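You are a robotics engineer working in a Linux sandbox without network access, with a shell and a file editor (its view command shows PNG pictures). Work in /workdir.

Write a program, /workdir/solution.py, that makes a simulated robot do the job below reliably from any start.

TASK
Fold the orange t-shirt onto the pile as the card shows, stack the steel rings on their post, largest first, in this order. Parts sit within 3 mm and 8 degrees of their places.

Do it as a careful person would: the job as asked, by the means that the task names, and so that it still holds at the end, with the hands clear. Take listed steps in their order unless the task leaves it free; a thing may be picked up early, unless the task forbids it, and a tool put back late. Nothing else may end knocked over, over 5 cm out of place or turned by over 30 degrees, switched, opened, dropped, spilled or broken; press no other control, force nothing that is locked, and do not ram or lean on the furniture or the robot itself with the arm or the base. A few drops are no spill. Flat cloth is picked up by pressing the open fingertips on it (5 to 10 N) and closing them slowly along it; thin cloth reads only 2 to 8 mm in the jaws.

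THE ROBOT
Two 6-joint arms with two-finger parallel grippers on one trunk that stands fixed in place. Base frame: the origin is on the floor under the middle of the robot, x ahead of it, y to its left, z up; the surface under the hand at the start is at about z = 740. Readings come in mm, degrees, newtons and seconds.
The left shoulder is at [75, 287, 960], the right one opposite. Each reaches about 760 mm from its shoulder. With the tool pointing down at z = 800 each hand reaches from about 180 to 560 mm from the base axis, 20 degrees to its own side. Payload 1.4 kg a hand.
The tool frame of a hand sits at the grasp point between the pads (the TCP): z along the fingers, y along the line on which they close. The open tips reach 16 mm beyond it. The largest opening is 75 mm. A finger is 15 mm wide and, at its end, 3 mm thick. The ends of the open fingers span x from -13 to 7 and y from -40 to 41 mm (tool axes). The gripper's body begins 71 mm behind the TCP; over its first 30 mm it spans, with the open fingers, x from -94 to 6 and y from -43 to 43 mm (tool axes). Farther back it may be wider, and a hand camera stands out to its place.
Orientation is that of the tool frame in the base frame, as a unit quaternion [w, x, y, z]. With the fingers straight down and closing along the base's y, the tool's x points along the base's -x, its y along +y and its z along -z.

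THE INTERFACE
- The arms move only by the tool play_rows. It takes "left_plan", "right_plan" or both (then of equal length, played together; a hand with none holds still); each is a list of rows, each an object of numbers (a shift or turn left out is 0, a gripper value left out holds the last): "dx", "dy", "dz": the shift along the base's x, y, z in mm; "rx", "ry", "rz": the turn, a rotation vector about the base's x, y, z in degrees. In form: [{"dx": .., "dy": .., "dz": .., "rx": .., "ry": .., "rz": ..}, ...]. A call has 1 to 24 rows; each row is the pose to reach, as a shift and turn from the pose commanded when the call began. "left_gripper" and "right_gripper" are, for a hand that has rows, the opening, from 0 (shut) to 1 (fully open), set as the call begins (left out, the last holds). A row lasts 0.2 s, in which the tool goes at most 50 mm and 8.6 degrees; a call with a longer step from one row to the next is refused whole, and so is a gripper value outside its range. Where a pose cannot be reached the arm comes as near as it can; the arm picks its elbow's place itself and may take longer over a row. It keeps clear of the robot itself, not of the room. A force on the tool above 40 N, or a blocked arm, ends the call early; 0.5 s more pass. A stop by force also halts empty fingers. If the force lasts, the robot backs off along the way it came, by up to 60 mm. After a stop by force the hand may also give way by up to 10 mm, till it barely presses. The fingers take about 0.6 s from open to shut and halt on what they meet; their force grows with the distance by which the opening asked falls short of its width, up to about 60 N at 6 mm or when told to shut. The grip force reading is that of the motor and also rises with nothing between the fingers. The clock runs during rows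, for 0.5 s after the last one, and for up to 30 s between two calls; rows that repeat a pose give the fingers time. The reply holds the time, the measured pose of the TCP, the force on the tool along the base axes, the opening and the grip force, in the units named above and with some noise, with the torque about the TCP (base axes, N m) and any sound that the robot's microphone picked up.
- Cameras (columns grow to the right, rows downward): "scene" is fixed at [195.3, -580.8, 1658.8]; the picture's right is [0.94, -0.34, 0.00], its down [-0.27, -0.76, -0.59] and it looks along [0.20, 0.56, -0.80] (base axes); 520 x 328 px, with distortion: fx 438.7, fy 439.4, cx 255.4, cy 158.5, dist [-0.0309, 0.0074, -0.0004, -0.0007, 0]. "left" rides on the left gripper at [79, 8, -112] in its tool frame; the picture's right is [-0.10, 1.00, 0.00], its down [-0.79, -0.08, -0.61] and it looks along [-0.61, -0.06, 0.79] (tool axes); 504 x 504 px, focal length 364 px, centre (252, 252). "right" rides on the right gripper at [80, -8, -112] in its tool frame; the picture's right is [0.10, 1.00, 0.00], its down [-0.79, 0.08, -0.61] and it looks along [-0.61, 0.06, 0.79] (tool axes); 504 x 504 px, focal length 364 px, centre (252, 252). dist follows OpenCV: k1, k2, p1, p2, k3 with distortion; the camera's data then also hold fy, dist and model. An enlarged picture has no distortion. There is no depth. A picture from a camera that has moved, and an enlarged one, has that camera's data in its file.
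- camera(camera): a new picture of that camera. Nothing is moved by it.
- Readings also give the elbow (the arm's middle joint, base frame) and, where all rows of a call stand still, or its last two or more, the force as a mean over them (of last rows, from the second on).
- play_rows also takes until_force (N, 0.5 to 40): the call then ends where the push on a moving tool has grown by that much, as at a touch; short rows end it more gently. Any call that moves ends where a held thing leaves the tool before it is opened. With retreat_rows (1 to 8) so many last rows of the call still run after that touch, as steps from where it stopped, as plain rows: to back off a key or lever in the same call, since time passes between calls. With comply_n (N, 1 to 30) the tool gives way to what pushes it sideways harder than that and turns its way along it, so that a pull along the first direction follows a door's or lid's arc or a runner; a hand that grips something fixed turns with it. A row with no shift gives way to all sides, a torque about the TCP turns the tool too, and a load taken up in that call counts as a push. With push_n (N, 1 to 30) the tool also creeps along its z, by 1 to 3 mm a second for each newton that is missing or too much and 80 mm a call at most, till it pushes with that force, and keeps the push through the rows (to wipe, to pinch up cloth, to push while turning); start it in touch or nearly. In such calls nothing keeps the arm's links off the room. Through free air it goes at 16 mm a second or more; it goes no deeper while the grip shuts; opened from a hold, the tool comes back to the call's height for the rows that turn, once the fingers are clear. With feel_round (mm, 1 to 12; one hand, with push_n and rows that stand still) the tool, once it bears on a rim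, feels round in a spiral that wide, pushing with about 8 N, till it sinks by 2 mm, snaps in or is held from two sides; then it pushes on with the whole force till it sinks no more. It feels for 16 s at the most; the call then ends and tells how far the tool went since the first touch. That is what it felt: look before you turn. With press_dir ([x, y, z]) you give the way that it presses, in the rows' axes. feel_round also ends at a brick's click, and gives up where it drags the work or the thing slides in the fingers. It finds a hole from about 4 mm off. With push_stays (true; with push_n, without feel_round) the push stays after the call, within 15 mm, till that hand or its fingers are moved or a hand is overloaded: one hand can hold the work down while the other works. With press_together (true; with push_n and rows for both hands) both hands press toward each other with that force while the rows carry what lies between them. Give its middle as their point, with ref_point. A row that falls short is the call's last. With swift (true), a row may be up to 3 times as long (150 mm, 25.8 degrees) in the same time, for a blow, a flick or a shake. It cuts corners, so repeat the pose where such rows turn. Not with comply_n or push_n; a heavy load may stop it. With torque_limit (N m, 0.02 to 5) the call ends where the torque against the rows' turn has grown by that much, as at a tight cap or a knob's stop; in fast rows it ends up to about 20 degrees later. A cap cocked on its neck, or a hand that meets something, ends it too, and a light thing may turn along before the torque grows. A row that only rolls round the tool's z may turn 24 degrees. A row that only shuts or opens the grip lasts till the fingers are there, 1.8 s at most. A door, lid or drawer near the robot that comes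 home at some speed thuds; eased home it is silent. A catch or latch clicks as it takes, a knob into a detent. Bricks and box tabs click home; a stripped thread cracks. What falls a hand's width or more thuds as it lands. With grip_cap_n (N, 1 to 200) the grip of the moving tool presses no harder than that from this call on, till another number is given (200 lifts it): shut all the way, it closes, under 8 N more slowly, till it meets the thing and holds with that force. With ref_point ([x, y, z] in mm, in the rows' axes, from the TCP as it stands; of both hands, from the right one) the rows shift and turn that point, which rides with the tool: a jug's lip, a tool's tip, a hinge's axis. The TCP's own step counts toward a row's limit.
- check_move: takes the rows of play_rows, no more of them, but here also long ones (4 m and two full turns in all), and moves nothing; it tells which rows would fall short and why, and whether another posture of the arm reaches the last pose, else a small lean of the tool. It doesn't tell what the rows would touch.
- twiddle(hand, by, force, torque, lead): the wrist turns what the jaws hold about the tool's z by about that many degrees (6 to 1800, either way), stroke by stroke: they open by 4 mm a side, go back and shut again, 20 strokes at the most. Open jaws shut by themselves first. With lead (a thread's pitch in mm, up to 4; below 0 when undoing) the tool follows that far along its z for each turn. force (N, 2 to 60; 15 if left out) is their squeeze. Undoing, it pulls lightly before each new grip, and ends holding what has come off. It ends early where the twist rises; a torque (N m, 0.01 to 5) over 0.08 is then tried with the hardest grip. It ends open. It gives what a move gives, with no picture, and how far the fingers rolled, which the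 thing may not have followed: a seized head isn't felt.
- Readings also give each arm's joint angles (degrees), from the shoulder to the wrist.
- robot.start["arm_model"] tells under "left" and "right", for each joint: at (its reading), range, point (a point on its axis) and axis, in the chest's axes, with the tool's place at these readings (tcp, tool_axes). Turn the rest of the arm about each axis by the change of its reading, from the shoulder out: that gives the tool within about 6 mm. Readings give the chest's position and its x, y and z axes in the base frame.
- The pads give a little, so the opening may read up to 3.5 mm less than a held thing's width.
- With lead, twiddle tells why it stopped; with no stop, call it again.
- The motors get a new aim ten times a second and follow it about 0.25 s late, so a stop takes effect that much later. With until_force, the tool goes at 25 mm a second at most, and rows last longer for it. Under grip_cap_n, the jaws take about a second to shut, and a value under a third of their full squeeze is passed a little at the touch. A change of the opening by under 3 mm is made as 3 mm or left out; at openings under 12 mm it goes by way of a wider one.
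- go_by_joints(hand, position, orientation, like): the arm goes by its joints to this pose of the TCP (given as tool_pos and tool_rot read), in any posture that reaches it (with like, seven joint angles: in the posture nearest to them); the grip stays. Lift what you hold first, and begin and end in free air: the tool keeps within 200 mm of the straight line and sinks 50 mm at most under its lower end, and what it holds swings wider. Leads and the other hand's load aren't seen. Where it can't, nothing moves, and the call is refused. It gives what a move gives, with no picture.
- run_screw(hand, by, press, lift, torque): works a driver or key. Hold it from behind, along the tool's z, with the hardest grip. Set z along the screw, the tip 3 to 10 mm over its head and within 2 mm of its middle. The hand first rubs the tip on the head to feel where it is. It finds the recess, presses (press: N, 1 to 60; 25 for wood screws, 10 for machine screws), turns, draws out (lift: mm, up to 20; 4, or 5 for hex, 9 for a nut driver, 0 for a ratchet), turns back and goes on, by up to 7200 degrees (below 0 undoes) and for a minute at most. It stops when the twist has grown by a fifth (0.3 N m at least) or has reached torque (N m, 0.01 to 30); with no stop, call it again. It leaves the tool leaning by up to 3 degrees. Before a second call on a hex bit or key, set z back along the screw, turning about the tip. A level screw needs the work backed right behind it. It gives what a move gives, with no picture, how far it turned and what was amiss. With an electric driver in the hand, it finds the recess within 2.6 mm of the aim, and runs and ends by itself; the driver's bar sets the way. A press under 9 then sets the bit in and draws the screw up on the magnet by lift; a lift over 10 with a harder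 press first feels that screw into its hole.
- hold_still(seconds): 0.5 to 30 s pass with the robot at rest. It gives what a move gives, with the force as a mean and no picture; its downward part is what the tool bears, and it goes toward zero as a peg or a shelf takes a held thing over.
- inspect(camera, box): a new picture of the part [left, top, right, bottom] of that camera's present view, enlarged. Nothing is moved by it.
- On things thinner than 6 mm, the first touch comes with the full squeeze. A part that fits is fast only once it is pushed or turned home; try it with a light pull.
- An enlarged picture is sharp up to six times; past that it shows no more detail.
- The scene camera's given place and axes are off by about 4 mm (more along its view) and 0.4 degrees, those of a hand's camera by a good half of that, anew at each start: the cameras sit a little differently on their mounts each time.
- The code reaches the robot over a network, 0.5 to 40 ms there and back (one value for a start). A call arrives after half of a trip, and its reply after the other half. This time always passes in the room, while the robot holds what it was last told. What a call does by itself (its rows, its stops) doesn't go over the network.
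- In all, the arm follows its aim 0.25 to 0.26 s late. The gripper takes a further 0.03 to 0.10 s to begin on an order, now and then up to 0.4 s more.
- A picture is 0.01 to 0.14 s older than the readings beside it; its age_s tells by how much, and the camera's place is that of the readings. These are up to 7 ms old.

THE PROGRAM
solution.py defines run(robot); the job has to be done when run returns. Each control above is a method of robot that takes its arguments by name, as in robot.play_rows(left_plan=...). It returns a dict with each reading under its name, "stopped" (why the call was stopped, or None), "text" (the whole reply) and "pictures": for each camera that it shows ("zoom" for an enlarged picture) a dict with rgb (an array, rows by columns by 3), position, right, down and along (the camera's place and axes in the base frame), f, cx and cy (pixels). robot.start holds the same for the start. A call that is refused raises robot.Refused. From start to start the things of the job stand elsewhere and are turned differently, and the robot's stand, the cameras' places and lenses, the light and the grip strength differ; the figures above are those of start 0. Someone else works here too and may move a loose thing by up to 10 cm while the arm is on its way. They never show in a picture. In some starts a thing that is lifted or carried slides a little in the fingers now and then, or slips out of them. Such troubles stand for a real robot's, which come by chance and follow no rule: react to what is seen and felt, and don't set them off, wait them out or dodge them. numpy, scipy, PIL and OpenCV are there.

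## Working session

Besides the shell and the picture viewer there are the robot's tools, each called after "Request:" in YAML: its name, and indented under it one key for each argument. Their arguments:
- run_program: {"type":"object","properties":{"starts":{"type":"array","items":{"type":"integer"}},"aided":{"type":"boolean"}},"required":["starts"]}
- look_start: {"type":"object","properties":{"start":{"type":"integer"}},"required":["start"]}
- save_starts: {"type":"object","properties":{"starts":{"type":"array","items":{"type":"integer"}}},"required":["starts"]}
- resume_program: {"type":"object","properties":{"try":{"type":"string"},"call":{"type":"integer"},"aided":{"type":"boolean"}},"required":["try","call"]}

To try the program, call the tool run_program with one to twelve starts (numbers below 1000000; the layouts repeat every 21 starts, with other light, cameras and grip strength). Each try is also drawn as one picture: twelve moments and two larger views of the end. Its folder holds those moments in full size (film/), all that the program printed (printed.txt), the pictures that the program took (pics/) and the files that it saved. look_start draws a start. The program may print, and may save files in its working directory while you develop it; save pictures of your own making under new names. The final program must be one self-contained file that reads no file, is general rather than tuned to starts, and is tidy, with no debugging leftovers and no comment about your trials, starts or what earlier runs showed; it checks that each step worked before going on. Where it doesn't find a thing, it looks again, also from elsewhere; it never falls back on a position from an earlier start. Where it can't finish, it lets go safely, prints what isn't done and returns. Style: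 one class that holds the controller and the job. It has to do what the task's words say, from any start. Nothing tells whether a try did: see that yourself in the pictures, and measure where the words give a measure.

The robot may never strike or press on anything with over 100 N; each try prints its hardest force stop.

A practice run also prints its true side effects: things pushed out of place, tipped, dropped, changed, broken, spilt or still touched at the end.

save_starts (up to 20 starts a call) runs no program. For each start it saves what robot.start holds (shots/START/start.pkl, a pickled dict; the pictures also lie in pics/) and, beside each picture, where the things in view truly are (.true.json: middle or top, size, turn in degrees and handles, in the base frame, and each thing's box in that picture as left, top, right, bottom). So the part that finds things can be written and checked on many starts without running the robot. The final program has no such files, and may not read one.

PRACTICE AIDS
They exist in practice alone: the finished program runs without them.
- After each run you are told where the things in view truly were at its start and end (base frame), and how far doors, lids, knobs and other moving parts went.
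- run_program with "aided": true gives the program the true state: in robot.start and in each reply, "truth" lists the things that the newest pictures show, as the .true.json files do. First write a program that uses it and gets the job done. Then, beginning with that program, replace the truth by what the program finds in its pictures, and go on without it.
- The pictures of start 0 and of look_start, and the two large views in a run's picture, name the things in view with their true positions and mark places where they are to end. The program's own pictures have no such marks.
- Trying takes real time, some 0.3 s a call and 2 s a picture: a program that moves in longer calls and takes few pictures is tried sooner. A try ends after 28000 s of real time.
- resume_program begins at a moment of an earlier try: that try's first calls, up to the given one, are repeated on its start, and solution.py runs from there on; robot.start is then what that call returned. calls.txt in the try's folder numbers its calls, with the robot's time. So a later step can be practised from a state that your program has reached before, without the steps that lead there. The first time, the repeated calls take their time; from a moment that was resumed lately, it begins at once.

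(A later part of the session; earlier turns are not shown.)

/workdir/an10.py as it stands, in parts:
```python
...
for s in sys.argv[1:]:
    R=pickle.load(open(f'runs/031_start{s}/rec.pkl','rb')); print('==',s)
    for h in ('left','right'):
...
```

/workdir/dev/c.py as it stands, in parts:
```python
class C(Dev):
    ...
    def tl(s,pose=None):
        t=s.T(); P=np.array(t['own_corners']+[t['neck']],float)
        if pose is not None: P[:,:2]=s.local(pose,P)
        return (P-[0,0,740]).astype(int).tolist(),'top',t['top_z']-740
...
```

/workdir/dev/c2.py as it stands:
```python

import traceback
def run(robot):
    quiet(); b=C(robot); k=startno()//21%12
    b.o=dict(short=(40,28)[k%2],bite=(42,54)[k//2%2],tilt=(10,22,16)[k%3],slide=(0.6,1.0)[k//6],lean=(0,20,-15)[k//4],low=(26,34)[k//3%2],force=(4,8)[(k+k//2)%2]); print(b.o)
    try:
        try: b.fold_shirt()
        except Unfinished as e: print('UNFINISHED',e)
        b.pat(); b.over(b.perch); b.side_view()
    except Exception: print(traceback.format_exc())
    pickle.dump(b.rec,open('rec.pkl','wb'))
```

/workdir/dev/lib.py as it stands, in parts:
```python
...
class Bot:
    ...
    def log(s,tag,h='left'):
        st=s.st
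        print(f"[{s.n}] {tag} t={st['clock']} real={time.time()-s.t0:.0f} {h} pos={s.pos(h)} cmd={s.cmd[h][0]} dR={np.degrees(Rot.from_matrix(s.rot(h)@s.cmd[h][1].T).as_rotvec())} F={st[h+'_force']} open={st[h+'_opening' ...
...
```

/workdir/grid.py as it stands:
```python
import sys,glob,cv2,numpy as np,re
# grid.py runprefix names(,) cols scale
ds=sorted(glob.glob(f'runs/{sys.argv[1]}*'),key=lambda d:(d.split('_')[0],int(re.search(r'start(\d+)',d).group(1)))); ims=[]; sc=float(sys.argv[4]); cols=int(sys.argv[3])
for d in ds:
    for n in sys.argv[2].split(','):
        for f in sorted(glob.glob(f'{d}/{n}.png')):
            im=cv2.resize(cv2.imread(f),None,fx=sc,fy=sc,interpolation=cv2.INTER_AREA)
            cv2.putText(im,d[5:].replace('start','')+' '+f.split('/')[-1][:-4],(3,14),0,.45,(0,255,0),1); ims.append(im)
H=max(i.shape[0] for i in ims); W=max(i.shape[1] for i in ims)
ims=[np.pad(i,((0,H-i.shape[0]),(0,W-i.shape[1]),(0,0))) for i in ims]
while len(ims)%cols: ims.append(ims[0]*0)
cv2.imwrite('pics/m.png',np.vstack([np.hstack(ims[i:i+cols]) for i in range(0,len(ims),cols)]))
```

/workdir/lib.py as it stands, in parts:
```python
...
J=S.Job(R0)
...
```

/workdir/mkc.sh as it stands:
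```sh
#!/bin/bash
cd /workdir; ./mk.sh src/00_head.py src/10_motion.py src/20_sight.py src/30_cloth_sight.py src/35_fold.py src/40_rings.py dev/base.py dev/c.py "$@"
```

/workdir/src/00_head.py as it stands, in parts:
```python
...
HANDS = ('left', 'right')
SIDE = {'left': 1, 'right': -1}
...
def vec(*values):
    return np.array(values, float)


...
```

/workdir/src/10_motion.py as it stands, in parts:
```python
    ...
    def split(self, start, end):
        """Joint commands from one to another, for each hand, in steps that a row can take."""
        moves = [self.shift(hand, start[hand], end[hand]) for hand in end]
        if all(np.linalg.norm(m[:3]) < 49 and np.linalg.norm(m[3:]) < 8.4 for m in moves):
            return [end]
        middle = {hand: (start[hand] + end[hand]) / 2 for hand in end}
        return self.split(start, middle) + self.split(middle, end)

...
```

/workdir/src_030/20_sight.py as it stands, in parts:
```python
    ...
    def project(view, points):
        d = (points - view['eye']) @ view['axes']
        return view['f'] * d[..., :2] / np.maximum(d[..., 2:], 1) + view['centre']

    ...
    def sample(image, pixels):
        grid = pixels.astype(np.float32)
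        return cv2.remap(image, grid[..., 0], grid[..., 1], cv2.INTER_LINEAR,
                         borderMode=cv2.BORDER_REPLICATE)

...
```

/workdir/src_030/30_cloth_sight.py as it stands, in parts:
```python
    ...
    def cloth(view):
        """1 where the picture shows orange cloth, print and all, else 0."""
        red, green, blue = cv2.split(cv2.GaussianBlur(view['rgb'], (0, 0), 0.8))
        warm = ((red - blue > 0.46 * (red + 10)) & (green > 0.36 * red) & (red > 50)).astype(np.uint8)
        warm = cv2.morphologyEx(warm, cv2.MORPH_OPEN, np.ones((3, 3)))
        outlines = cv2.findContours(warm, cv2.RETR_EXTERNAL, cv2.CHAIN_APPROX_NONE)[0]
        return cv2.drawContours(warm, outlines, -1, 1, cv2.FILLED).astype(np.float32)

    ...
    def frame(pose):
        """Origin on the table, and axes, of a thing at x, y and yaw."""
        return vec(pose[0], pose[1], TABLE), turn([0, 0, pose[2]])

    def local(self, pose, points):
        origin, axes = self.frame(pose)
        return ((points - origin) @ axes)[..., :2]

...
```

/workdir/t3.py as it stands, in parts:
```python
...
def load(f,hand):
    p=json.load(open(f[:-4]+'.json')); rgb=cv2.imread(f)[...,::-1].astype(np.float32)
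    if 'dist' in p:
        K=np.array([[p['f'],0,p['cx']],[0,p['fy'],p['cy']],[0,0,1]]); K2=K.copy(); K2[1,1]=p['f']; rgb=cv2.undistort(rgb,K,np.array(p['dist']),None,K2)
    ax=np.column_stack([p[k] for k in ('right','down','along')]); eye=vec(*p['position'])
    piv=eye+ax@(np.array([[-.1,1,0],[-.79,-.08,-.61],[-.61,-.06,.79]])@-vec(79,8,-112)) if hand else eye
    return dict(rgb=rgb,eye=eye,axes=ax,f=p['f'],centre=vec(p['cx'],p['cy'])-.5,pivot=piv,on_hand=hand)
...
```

```bash
cd /workdir && python3 grid.py 031 res0,res1 6 0.75 && ls runs | tail -20 && cat runs/031_start$(ls runs | grep ^031 | head -1 | sed 's/031_start//')/log.txt | cut -c1-260 | tail -60
```

```text
030_start1624
030_start1646
030_start1670
030_start1692
030_start1715
030_start1740
030_start1762
031_start1512
031_start1786
031_start1808
031_start1831
031_start1853
031_start1876
031_start1898
031_start1922
031_start1944
031_start1967
031_start1992
031_start2014
032_start1
  turned -1 True [[5, -79, 7], [3, 164, 2], [351, 244, 2], [341, 57, 17], [433, -8, 2]] top 24.0
o1 [[191, 215, 7], [183, 459, 2], [529, 547, 2], [523, 359, 17], [617, 295, 2]] top 24.0
  outline [182.9 293.3   1.3] [ 0.  -0.1 -0.   0.   0.   0.1]
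  shirt [182.9 293.3   1.3] fold [98, 93, 88, 87, 87]
  cuff [1.6 6.1]
  [34] down [0.0, 0.0] t=53.8 rt=339 | [483.  521.9 742. ] e[-0.6 -0.4 -4. ] z[0. 0.] Fz5.7 o29.9
  [36] shut t=55.5 rt=363 | [493.5 507.3 742.5] e[ 2.2 -2.   1.9] z[0.1 0. ] Fz4.6 o2.9
  [37] laid t=59.1 rt=412 | [499.8 296.  761.9] e[-2.7  3.6 -2.1] z[ 0.  -0.4] Fz0.7 o2.7
  turned 1 True [[6, -78, 7], [5, 85, 7], [329, -58, 22], [341, 59, 11], [433, -2, 2]] top 35.0
o2 [[191, 215, 7], [186, 379, 7], [514, 242, 22], [523, 360, 11], [616, 300, 2]] top 29.0
  box [395.3 309.1   3. ] [432.  199.2] ends [-223.4  225.6] L [106, 100, 0, 0, 77] R [102, 101, 101, 98, 99]
  [46] down [0.0, 0.0] t=74.0 rt=491 | [407.2 309.  745.4] e[-0.1 -0.8 -3. ] z[-0. -0.] Fz10.3 o75.0
  shoved ('left', np.float64(-73.80151799075553), array([407.3, 309.7, 740. ]), array([462.7, 234.7, 740. ]), 0.0, 8)
  [48] up t=77.6 rt=532 | [488.6 228.5 833.2] e[7.7 0.1 3.2] z[ 0. -0.] Fz-0.5 o75.0
o3 [[254, 172, 7], [270, 335, 7], [579, 164, 21], [595, 282, 10], [683, 217, 2]] top 24.0
  box [474.8 235.7  -3.6] [429.8 187.8] ends [-221.1  225.1] L [111, 0, 0, 93, 92] R [97, 96, 95, 90, 85]
CHECK hem 50
  corner [ 7.  82.9]  corner [-18.  -78.9]  [60] down [0.0, 0.0] t=102.1 rt=621 | [288.6 329.7 744.6] e[-0.9 -0.8  2.2] z[ 0.  -0.5] Fz11.9 o37.9 | [254.9 168.8 750.1] e[ 0.6 -1.8  0.9] z[0.1 0.5] Fz4.7 o37.9
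  corner [ 8.  87.9]  corner [-19.  -90.9]  [66] down [0.0, 0.0] t=107.2 rt=702 | [288.8 334.5 744.4] e[-1.  -0.9  2.6] z[ 0.  -0.4] Fz13.8 o37.7 | [251.  153.6 748.4] e[-2.6 -5.  -2.5] z[0.1 0.5] Fz8.3 o38.1
  [70] shut t=109.5 rt=749 | [310.1 337.  745.3] e[8.9 2.3 1.7] z[ 0.1 -0.4] Fz6.9 o7.5 | [242.1 152.5 746.3] e[-22.8  -5.3   0.3] z[0.  0.5] Fz9.2 o0.0
  corner [-19.  -72.9]  [77] down [0.0, 0.0] t=117.1 rt=867 | [255.7 173.9 749.5] e[-1.  -2.5 -0.5] z[0.1 0.5] Fz7.6 o44.0
  corner [-20.  -80.9]  [82] shut t=120.0 rt=916 | [275.4 177.6 749.1] e[5.6 2.  1.9] z[0.1 0.5] Fz4.4 o4.1
  held [[44.0, 20.0], [91.0, -71.0], [1.0, 6.0]] [[4, -47, 17], [42, 90, 2], [307, -70, 20], [327, 46, 10], [414, -22, 2]] top 30.0
  [85] carried t=123.1 rt=977 | [ 312.4  338.5 1023.8] e[ 0.4 -0.3 -0.5] z[ 0.4 -0.4] Fz-1.6 o7.1 | [ 301.1  175.9 1027.9] e[-0.5  2.  -1.4] z[0.4 0.5] Fz-3.1 o4.1
  [86] carried t=126.6 rt=1039 | [445.  332.9 801.1] e[-1.8  2.5 -2.3] z[ 0.3 -0.5] Fz0.6 o7.1 | [441.4 165.1 806.2] e[-0.9  0.1 -2.2] z[0.4 0.5] Fz1.2 o4.1
  corner [ 1.  62.9]  corner [-18.  -67.9]  [89] carried t=128.1 rt=1071 | [470.  315.9 769.7] e[-1.3  0.7 -0.7] z[ 0.3 -0.5] Fz1.1 o7.1 | [458.2 151.1 774. ] e[-0.9 -1.3 -1.4] z[0.4 0.5] Fz1.0 o4.1
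  [89] laid t=128.1 rt=1071 | [470.  315.9 769.7] e[-1.3  0.7 -0.7] z[ 0.3 -0.5] Fz1.1 o7.1 | [458.2 151.1 774. ] e[-0.9 -1.3 -1.4] z[0.4 0.5] Fz1.0 o4.1
  laid [[187, -58, 46], [202, 81, 23], [145, -54, 10], [160, 67, 6], [246, -1, 2]] top 54.0
  freed [[266, -59, 4], [249, 97, 27], [145, -54, 11], [160, 67, 7], [246, -1, 2]] top 48.0
o4 [[523, 173, 4], [515, 331, 27], [402, 186, 11], [425, 306, 7], [506, 232, 2]] top 48.0
  box [409.3 241.8  -2.4] [206.  170.7] ends [-104.9  118.7] L [78, 90, 0, 0, 0] R [81, 85, 87, 87, 89]
  [103] down [0.0, 0.0] t=151.5 rt=1268 | [406.9 243.  744.2] e[-2.5  1.1 -4.2] z[-0.  0.] Fz10.1 o75.0
  shoved ('left', np.float64(83.00311290979269), array([409.3, 241.8, 740. ]), array([405., 200., 740.]), np.float64(-191.61985450205518), 10)
  [106] up t=159.5 rt=1468 | [409.9 203.4 833.3] e[5.6 0.4 3.3] z[ 0. -0.] Fz-1.0 o75.0
o5 [[278, 207, 5], [326, 80, 7], [384, 245, 10], [416, 128, 7], [311, 159, 2]] top 45.0
  box [409.7 198.   22.4] [210.9 185.1] ends [-114.5  108.6] L [93, 94, 95, 0, 0] R [97, 92, 95, 98, 81]
  [115] down [0.0, 0.0] t=180.1 rt=1527 | [407.9 198.  747.8] e[-1.8  0.  -1.7] z[-0. -0.] Fz10.4 o74.5
  shoved ('left', np.float64(-73.3563276003174), array([409.7, 198. , 740. ]), array([405., 200., 740.]), np.float64(-25.709267171662677), 10)
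  [117] up t=183.1 rt=1584 | [409.2 209.2 830.4] e[ 5.9 -1.   0.4] z[ 0. -0.] Fz-0.6 o74.5
o6 [[280, 252, 3], [291, 115, 6], [393, 257, 10], [390, 136, 7], [298, 195, 2]] top 45.0
  box [403.3 206.7   6.1] [211.7 184.8] ends [-114.2  109.4] L [94, 94, 0, 0, 0] R [96, 92, 96, 98, 81]
CHECK turn 121
  turn (array([300.2, 195.7,   6.1]), np.float64(211.46484347316954), np.float64(92.39145122356673))
  corner [-7.  59.4]  corner [-27.  -72.4]  [129] down [0.0, 0.0] t=207.4 rt=1676 | [305.2 255.4 747.1] e[ 0.7 -0.5  2.4] z[ 0.2 -0.5] Fz14.2 o41.8 | [294.9 110.3 748.4] e[ -3.7 -12.4   1.5] z[0.1 0.5] Fz14.6 o42.0
  corner [-6.  57.4]  corner [-32.  -79.4]  [135] shut t=210.6 rt=1741 | [325.  258.5 749.9] e[8.1 1.3 2.4] z[ 0.2 -0.5] Fz4.4 o3.7 | [316.4 122.1 747.1] e[ 5.5 -1.9  2.3] z[0.1 0.5] Fz5.3 o4.1
  held [[31.0, 8.0], [60.0, -75.0], [1.0, 3.0]] [[29, 61, 2], [8, -62, 5], [105, 44, 9], [76, -72, 7], [2, 1, 2]] top 46.0
  [138] carried t=212.3 rt=1775 | [336.1 260.8 814.5] e[ 2.3 -0.7  1. ] z[ 0.2 -0.5] Fz-1.9 o3.7 | [326.  121.5 815. ] e[0.4 0.4 0.2] z[0.1 0.5] Fz-1.3 o4.1
  lifted [[38, 63, 66], [16, -64, 70], [108, 46, 10], [78, -72, 7], [3, 4, 2]] top 106.0
  [141] carried t=214.8 rt=1821 | [371.  264.6 984.4] e[-1.3 -1.  -4.1] z[ 0.4 -0.4] Fz-0.3 o3.7 | [388.1 130.6 987.9] e[ 1.1  3.  -0.6] z[0.3 0.5] Fz-1.1 o3.9
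  [144] carried t=219.9 rt=1887 | [188.1 -95.7 985.8] e[ 0.4  1.6 -2.6] z[ 0.3 -0.6] Fz-2.1 o3.7 | [ 183.9 -236.   986.7] e[-0.4 -0.  -1.8] z[0.4 0.5] Fz-2.1 o3.9
  hang [[-92, 98, 228], [-105, -44, 247], [44, 140, 11], [-71, 130, 8], [-17, 224, 2]] top 271.0
  [147] carried t=225.3 rt=1961 | [ 356.2 -100.1  807.8] e[ 1.6  1.2 -0.2] z[ 0.  -0.6] Fz0.7 o3.6 | [ 350.2 -240.3  806.6] e[-1.1 -0.3 -1.4] z[0.  0.5] Fz-0.7 o3.9
  [147] laid t=225.3 rt=1961 | [ 356.2 -100.1  807.8] e[ 1.6  1.2 -0.2] z[ 0.  -0.6] Fz0.7 o3.6 | [ 350.2 -240.3  806.6] e[-1.1 -0.3 -1.4] z[0.  0.5] Fz-0.7 o3.9
  laid [[67, 83, 57], [60, -57, 65], [46, 138, 12], [-71, 130, 8], [-17, 224, 2]] top 98.0
  freed [[71, 87, 61], [79, -52, 63], [46, 138, 11], [-71, 130, 7], [-17, 224, 2]] top 92.0
RESULT rect [[-92, 202], [-35, -38], [104, -61], [70, 222]] own [[71, 87, 61], [79, -52, 63], [46, 138, 11], [-71, 130, 7], [-17, 224, 2]] top 92.0 pile [ 288. -175.    3.]
  print None
  pat -78 -40 z780 top 47.0 [[-93, 203], [-37, -36], [98, -66], [70, 223]] neck [-17, 225, 2]
  pat -78 40 z787 top 38.0 [[-93, 203], [-39, -35], [98, -66], [70, 223]] neck [-17, 225, 2]
RESULT rect [[-93, 203], [-39, -35], [98, -66], [70, 223]] own [[79, 90, 61], [76, -53, 62], [46, 139, 12], [-71, 130, 7], [-17, 225, 2]] top 80.0 pile [ 288. -176.    3.]
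```

```bash
cd /workdir && grep -h '^pile' runs/03[01]*/log.txt | cut -c1-140; for s in 022_start781 025_start1120 025_start1142 025_start1075; do grep -h -E 'RESULT|held|laid|freed' runs/$s/log.txt | tail -6 | cut -c1-250; done
```

```text
pile [ 281.1 -166.7    3.7] true [ 288. -175.    3.] err [-6.5  8.6] 0.7
pile [289.6 -77.6   1. ] true [292. -92.  -1.] err [-2.6 14.3] 2.0
pile [ 285.7 -172.6    1.8] true [ 288. -162.    4.] err [ -3.  -10.4] -2.2
pile [ 341.3 -229.8    4.5] true [ 341. -236.    3.] err [0.6 6.2] 1.5
pile [ 281.2 -102.8    1.7] true [285. -98.   2.] err [-3.9 -4.7] -0.3
pile [282.3 -97.2   3.9] true [ 287. -106.    2.] err [-4.4  9. ] 1.9
pile [ 295.8 -152.4   -0.9] true [ 297. -151.    0.] err [-1.2 -1.4] -0.9
pile [ 288.1 -240.2    1.6] true [ 293. -240.    2.] err [-4.9 -0. ] -0.4
pile [ 281.7 -109.6    6.6] true [ 284. -126.    0.] err [-2.3 16.4] 6.6
pile [ 284.9 -193.5    1.4] true [ 290. -202.    1.] err [-4.9  8.6] 0.4
pile [ 290.8 -127.4   -7.1] true [ 295. -117.   -6.] err [ -3.1 -10.8] -1.1
pile [ 303.9 -256.6    5.5] true [ 305. -255.    6.] err [-1.2 -1.5] -0.5
pile [ 285.9 -169.    -1.4] true [ 288. -175.    3.] err [-1.7  6.1] -4.4
pile [296.7 -91.4  -1.1] true [292. -92.  -1.] err [4.7 0.7] -0.1
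pile [ 265.3 -168.1    5.8] true [ 288. -162.    4.] err [-23.   -4.5] 1.8
pile [ 348.2 -239.4    1.7] true [ 341. -236.    3.] err [ 7.  -3.7] -1.3
pile [276.8 -98.4   2.7] true [285. -98.   2.] err [-8.2 -0.1] 0.7
pile [ 291.5 -112.5    4.4] true [ 287. -106.    2.] err [ 4.3 -6.6] 2.4
pile [ 288.6 -160.4   -1.2] true [ 297. -151.    0.] err [-8.4 -9.4] -1.2
pile [ 279.7 -242.6    4.6] true [ 293. -240.    2.] err [-13.4  -2.1] 2.6
pile [ 294.6 -113.8    1.3] true [ 284. -126.    0.] err [10.6 12.2] 1.3
pile [ 285.4 -209.1   -2.4] true [ 290. -202.    1.] err [-4.7 -7. ] -3.4
pile [ 276.2 -118.8   -8.5] true [ 295. -117.   -6.] err [-18.5  -3.8] -2.5
pile [ 300.3 -259.7    9.6] true [ 305. -255.    6.] err [-5.2 -4.2] 3.6
  freed [[238, -52, 22], [240, 76, 25], [208, -36, 10], [206, 14, 18], [279, 0, 2]] top 49.0
  held [[-6.0, -4.0], [63.0, -55.0]] [[41, 52, 19], [56, -70, 25], [85, 42, 10], [87, -11, 16], [18, 5, 2]] top 47.0
  [126] laid t=196.8 rt=1501 | [ 419.9 -175.1  808.2] e[-4.3 -4.5 10.2] z[-0.1 -0.7] Fz2.0 o3.3 | [ 429.1 -294.3  799.3] e[-1.4 -2.   1.3] z[-0.2  0.5] Fz1.4 o2.2
  laid [[104, 50, 65], [79, -72, 44], [4, 46, 58], [15, -16, 50], [85, 2, 66]] top 84.0
  freed [[114, 34, 48], [79, -72, 46], [3, 47, 58], [15, -17, 50], [90, 0, 51]] top 83.0
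RESULT rect [[-90, 75], [-97, -91], [95, -92], [104, 88]] own [[114, 34, 48], [79, -72, 46], [3, 47, 58], [15, -17, 50], [90, 0, 51]] top 83.0
  freed [[213, -50, 20], [220, 65, 21], [181, -52, 13], [206, 20, 16], [255, 24, 2]] top 49.0
  held [[86.0, 93.0], [48.0, -41.0], [0.0, 9.0]] [[96, 64, 7], [96, -41, 23], [115, 56, 4], [92, -8, 21], [83, -9, 5]] top 51.0
  [130] laid t=204.2 rt=1825 | [318.5 -60.1 807.7] e[ 6.5 -1.3 -0.3] z[-0.4 -0.5] Fz1.5 o9.3 | [ 318.9 -149.6  806.3] e[ 3.6  1.6 -1.7] z[-0.4  0.5] Fz0.6 o6.1
  laid [[29, 67, 63], [37, -38, 86], [-16, 67, 57], [28, 2, 67], [14, -7, 80]] top 102.0
  freed [[77, 61, 48], [107, -27, 53], [-3, 68, 59], [43, 0, 68], [92, -12, 63]] top 86.0
RESULT rect [[-72, 93], [-87, -68], [114, -51], [99, 75]] own [[77, 61, 48], [107, -27, 53], [-3, 68, 59], [43, 0, 68], [92, -12, 63]] top 86.0
  freed [[237, -50, 30], [239, 70, 29], [220, -33, 19], [227, 28, 10], [287, -11, 2]] top 50.0
  held [[74.0, 65.0], [52.0, -36.0], [5.0, 11.0]] [[82, 45, 22], [77, -49, 17], [101, 37, 14], [91, -24, 9], [66, 9, 6]] top 41.0
  [130] laid t=200.9 rt=1583 | [ 331.7 -108.6  806.5] e[ 1.5 -3.3  8.5] z[-0.4 -0.6] Fz2.8 o7.4 | [ 335.  -193.6  800.8] e[4.9 3.  2.8] z[-0.4  0.5] Fz2.2 o7.5
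  laid [[45, 44, 71], [45, -50, 64], [19, 45, 47], [22, -21, 56], [23, 8, 73]] top 90.0
  freed [[77, 39, 47], [60, -51, 52], [16, 47, 51], [23, -19, 62], [52, 12, 78]] top 96.0
RESULT rect [[-89, 79], [-87, -81], [78, -70], [82, 84]] own [[77, 39, 47], [60, -51, 52], [16, 47, 51], [23, -19, 62], [52, 12, 78]] top 96.0
  freed [[276, -27, 19], [246, 77, 22], [230, -42, 9], [216, 18, 9], [289, -8, 2]] top 49.0
  held [[71.0, 68.0], [70.0, -52.0], [3.0, 11.0]] [[43, 34, 16], [77, -72, 22], [88, 47, 11], [94, -13, 6], [51, 19, 7]] top 46.0
  [127] laid t=187.6 rt=1480 | [ 372.4 -174.7  809.3] e[ 1.6 -3.   1.3] z[-0.3 -0.7] Fz1.4 o4.0 | [ 382.5 -297.5  807.3] e[ 5.1 -0.6 -0.7] z[-0.3  0.5] Fz1.3 o8.0
  laid [[72, 23, 59], [45, -77, 78], [18, 43, 50], [6, -26, 54], [22, 14, 79]] top 101.0
  freed [[76, 22, 48], [83, -67, 47], [18, 44, 52], [10, -28, 58], [82, 14, 70]] top 92.0
RESULT rect [[-81, 68], [-98, -100], [92, -91], [72, 78]] own [[76, 22, 48], [83, -67, 47], [18, 44, 52], [10, -28, 58], [82, 14, 70]] top 92.0
```

View /workdir/pics/m.png

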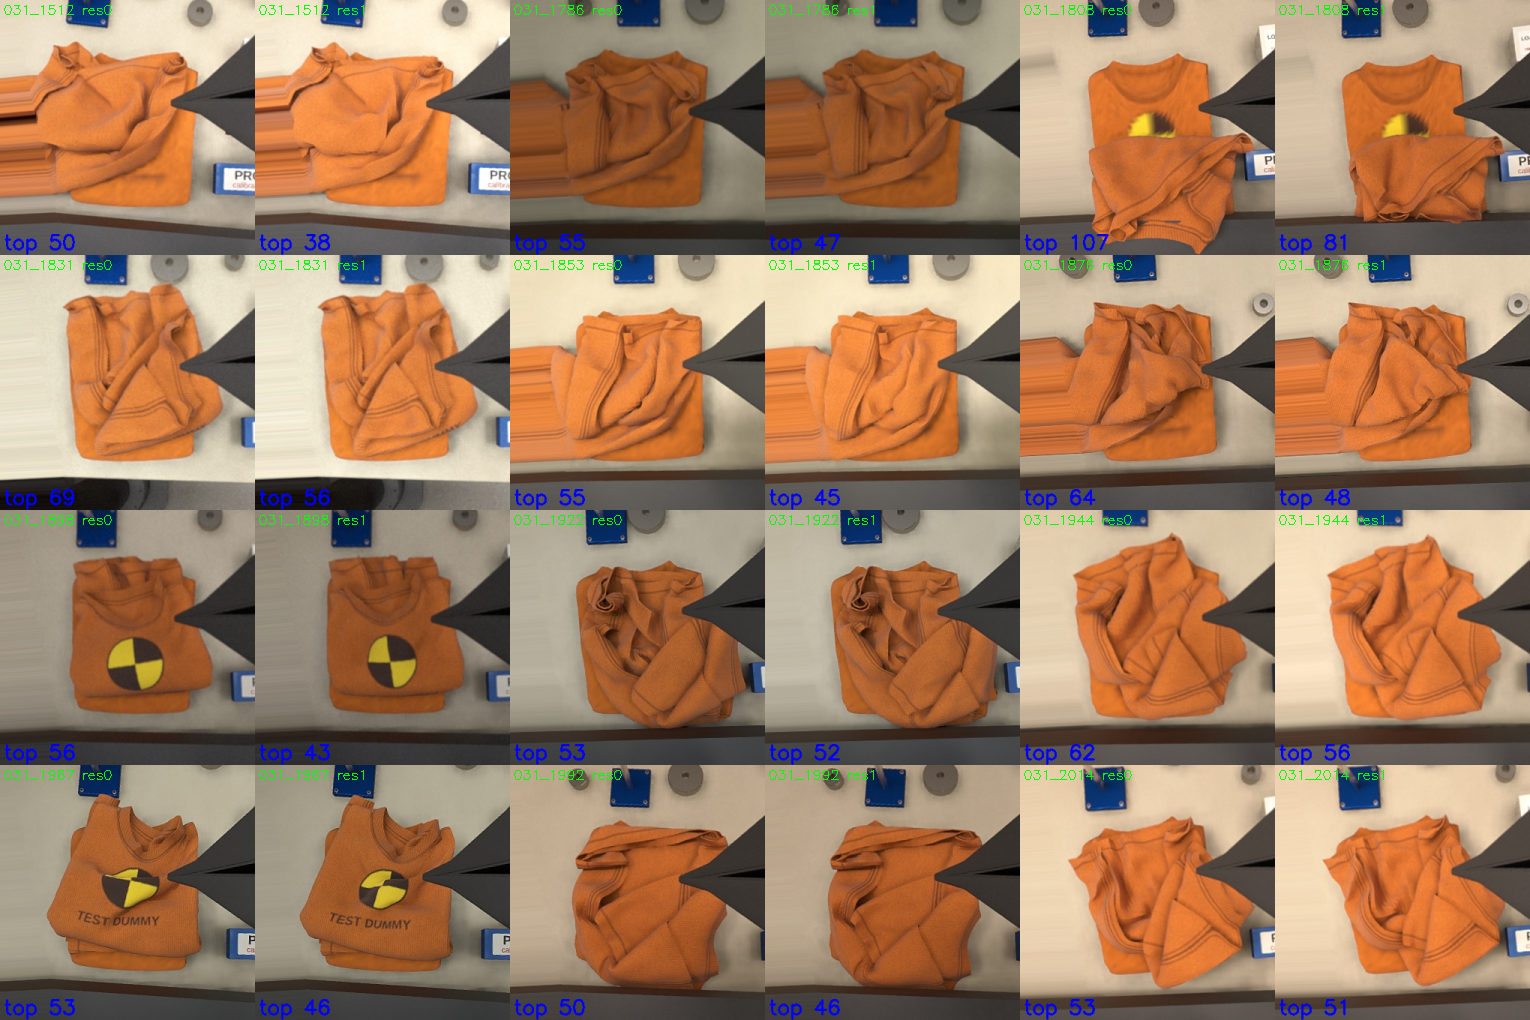

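```bash
cd /workdir && ls runs/031_start1898/pics | tail -30 | tr '\n' ' '; cat runs/031_start1898/pics/$(ls runs/031_start1898/pics | grep json | tail -5 | head -1) | head -c 700; echo; cat lib.py mk.sh; tail -5 runs/031_start1898/calls.txt | cut -c1-200
```

```text
147_left.json 147_left.png 148_right.json 148_right.png 150_left.json 150_left.png 151_right.json 151_right.png 154_left.json 154_left.png 155_right.json 155_right.png 158_left.json 158_left.png 159_right.json 159_right.png 163_right.json 163_right.png 173_right.json 173_right.png 183_right.json 183_right.png 192_right.json 192_right.png 200_right.json 200_right.png 202_right.json 202_right.png 206_left.json 206_left.png {"position": [236.6, -240.2, 1142.3], "right": [0.9732, 0.0844, 0.2141], "down": [0.0635, -0.9927, 0.1025], "along": [0.2211, -0.0862, -0.9714], "f": 363.6, "cx": 252.0, "cy": 252.0, "age_s": 0.047}
import cv2,numpy as np,glob,pickle,importlib.util,re,json,ast
np.set_printoptions(precision=1,suppress=True,linewidth=170)
spec=importlib.util.spec_from_file_location('sol','/workdir/solution.py'); S=importlib.util.module_from_spec(spec); spec.loader.exec_module(S)
globals().update({k:v for k,v in vars(S).items() if not k.startswith('__')})
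class R0: start=pickle.load(open('/workdir/shots/0/start.pkl','rb'))
J=S.Job(R0)
def camview(h,q):
    tcp,rot=J.chain(h,q)[:2]; sg=SIDE[h]
    ax=rot@np.array([[-.1*sg,1,0],[-.79,-.08*sg,-.61],[-.61,-.06*sg,.79]]).T
    return dict(eye=tcp+rot@[79,8*sg,-112],axes=ax,f=364,centre=np.array([251.5,251.5]),on_hand=True,rgb=np.zeros((504,504,3)),pivot=tcp)
#!/bin/bash
cd /workdir; cat "$@" > solution.py; python3 -m py_compile solution.py
169 258.0 s play_rows
170 258.0 s camera
171 262.8 s play_rows
172 267.2 s play_rows
173 267.3 s camera
```

```bash
cd /workdir && python3 grid.py 031 tl 6 0.5
```

```text
(no output)
```

View /workdir/pics/m.png

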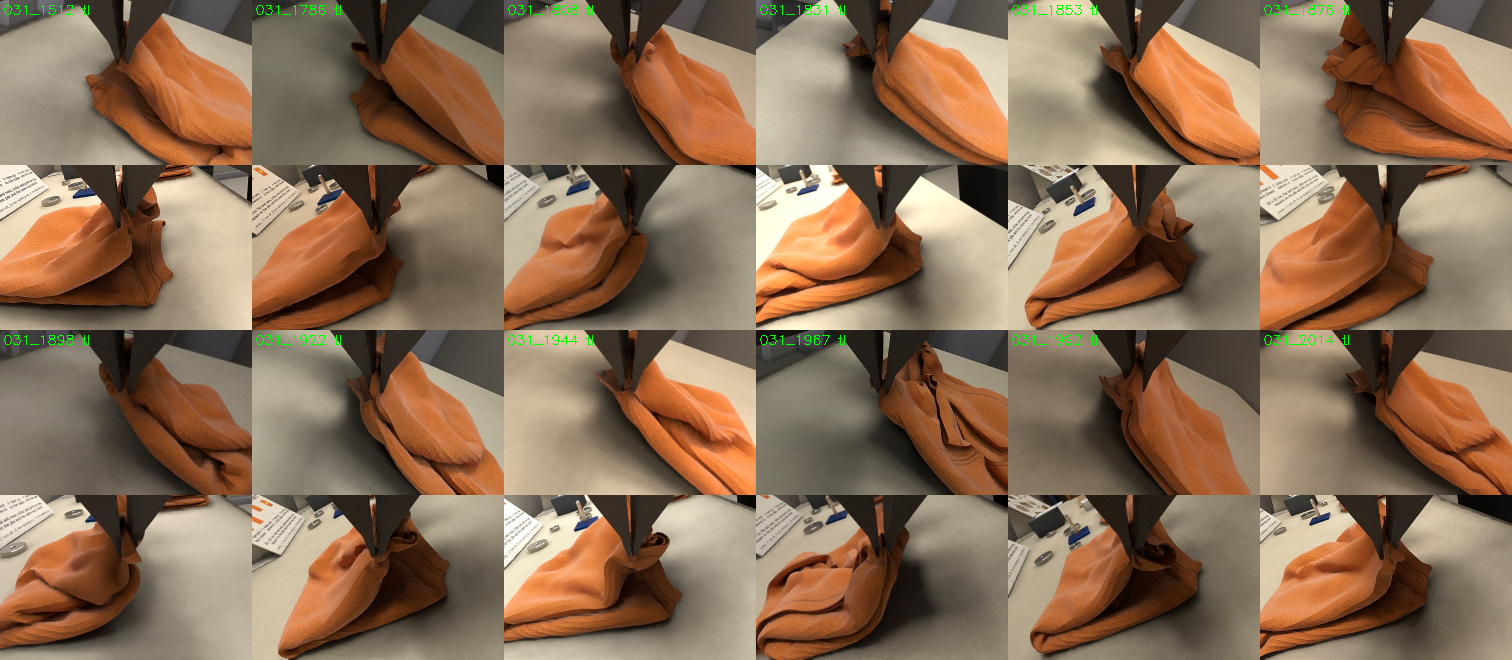

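```bash
cd /workdir && ./mkc.sh dev/c2.py && cat > t_lb.py <<'E'
from lib import *
for d in sorted(glob.glob('runs/031_*')):
    L=open(d+'/log.txt').read().split('\n'); i=[k for k,l in enumerate(L) if l.startswith('  lifted')][0]
    tips=[np.array(x.split(),float) for x in re.findall(r'\| \[([^\]]*)\]',L[i-1])]
    col=np.array(re.search(r'turn \(array\(\[([^\]]*)\]',' '.join(L)).group(1).split(','),float)
    ref=cv2.imread(d+'/tl.png')[::-1,::-1]; out=[]
    for k,h in enumerate(HANDS):
        fs=sorted(glob.glob(f'{d}/pics/*_{h}.png'))[-14:]
        f=min(fs,key=lambda f:np.abs(cv2.imread(f)[:330].astype(int)-ref[330*k:330*k+330]).mean())
        p=json.load(open(f[:-3]+'json')); v=dict(rgb=cv2.imread(f)[...,::-1].astype(np.float32),eye=vec(*p['position']),axes=np.column_stack([p[k] for k in('right','down','along')]),f=p['f'],centre=vec(p['cx'],p['cy'])-.5)
        o,ax=J.frame(col); u,w=J.local(col,tips[k]); r=[]
        for a,b in ((-30,-12),(-20,-4),(-12,6)):
            al,ac=np.meshgrid(u+np.arange(a,b,2),SIDE[h]*np.arange(abs(w)-22,abs(w)+10,2))
            r.append(round(float(J.sample(J.cloth(v),J.project(v,o+np.dstack([al,ac,5+0*al])@ax.T)).mean()),2))
        out.append((h,int(u),int(w),r))
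    print(d[-4:],out)
E
python3 t_lb.py
```

```text
1512 [('left', 42, 60, [0.91, 1.0, 1.0]), ('right', 17, -76, [0.32, 0.69, 0.85])]
1786 [('left', 14, 66, [0.0, 0.0, 0.18]), ('right', 10, -60, [0.0, 0.0, 0.0])]
1808 [('left', 61, 68, [0.0, 0.0, 0.0]), ('right', 51, -52, [0.0, 0.0, 0.0])]
1831 [('left', 44, 80, [0.64, 0.79, 0.89]), ('right', 60, -52, [0.0, 0.0, 0.0])]
1853 [('left', 40, 76, [0.47, 0.41, 0.58]), ('right', 34, -68, [0.0, 0.0, 0.0])]
1876 [('left', 52, 60, [0.66, 0.96, 1.0]), ('right', 89, -35, [0.87, 0.99, 1.0])]
1898 [('left', 58, 53, [0.0, 0.0, 0.01]), ('right', 52, -57, [0.0, 0.0, 0.0])]
1922 [('left', 84, 71, [1.0, 1.0, 1.0]), ('right', 63, -48, [0.0, 0.0, 0.0])]
1944 [('left', 49, 62, [0.8, 0.99, 1.0]), ('right', 42, -52, [0.0, 0.0, 0.0])]
1967 [('left', 70, 70, [0.0, 0.0, 0.0]), ('right', 37, -62, [0.0, 0.0, 0.0])]
1992 [('left', 80, 82, [0.8, 0.86, 0.9]), ('right', 73, -66, [0.0, 0.0, 0.0])]
2014 [('left', 34, 61, [0.57, 0.83, 0.91]), ('right', 43, -57, [0.0, 0.0, 0.0])]
```

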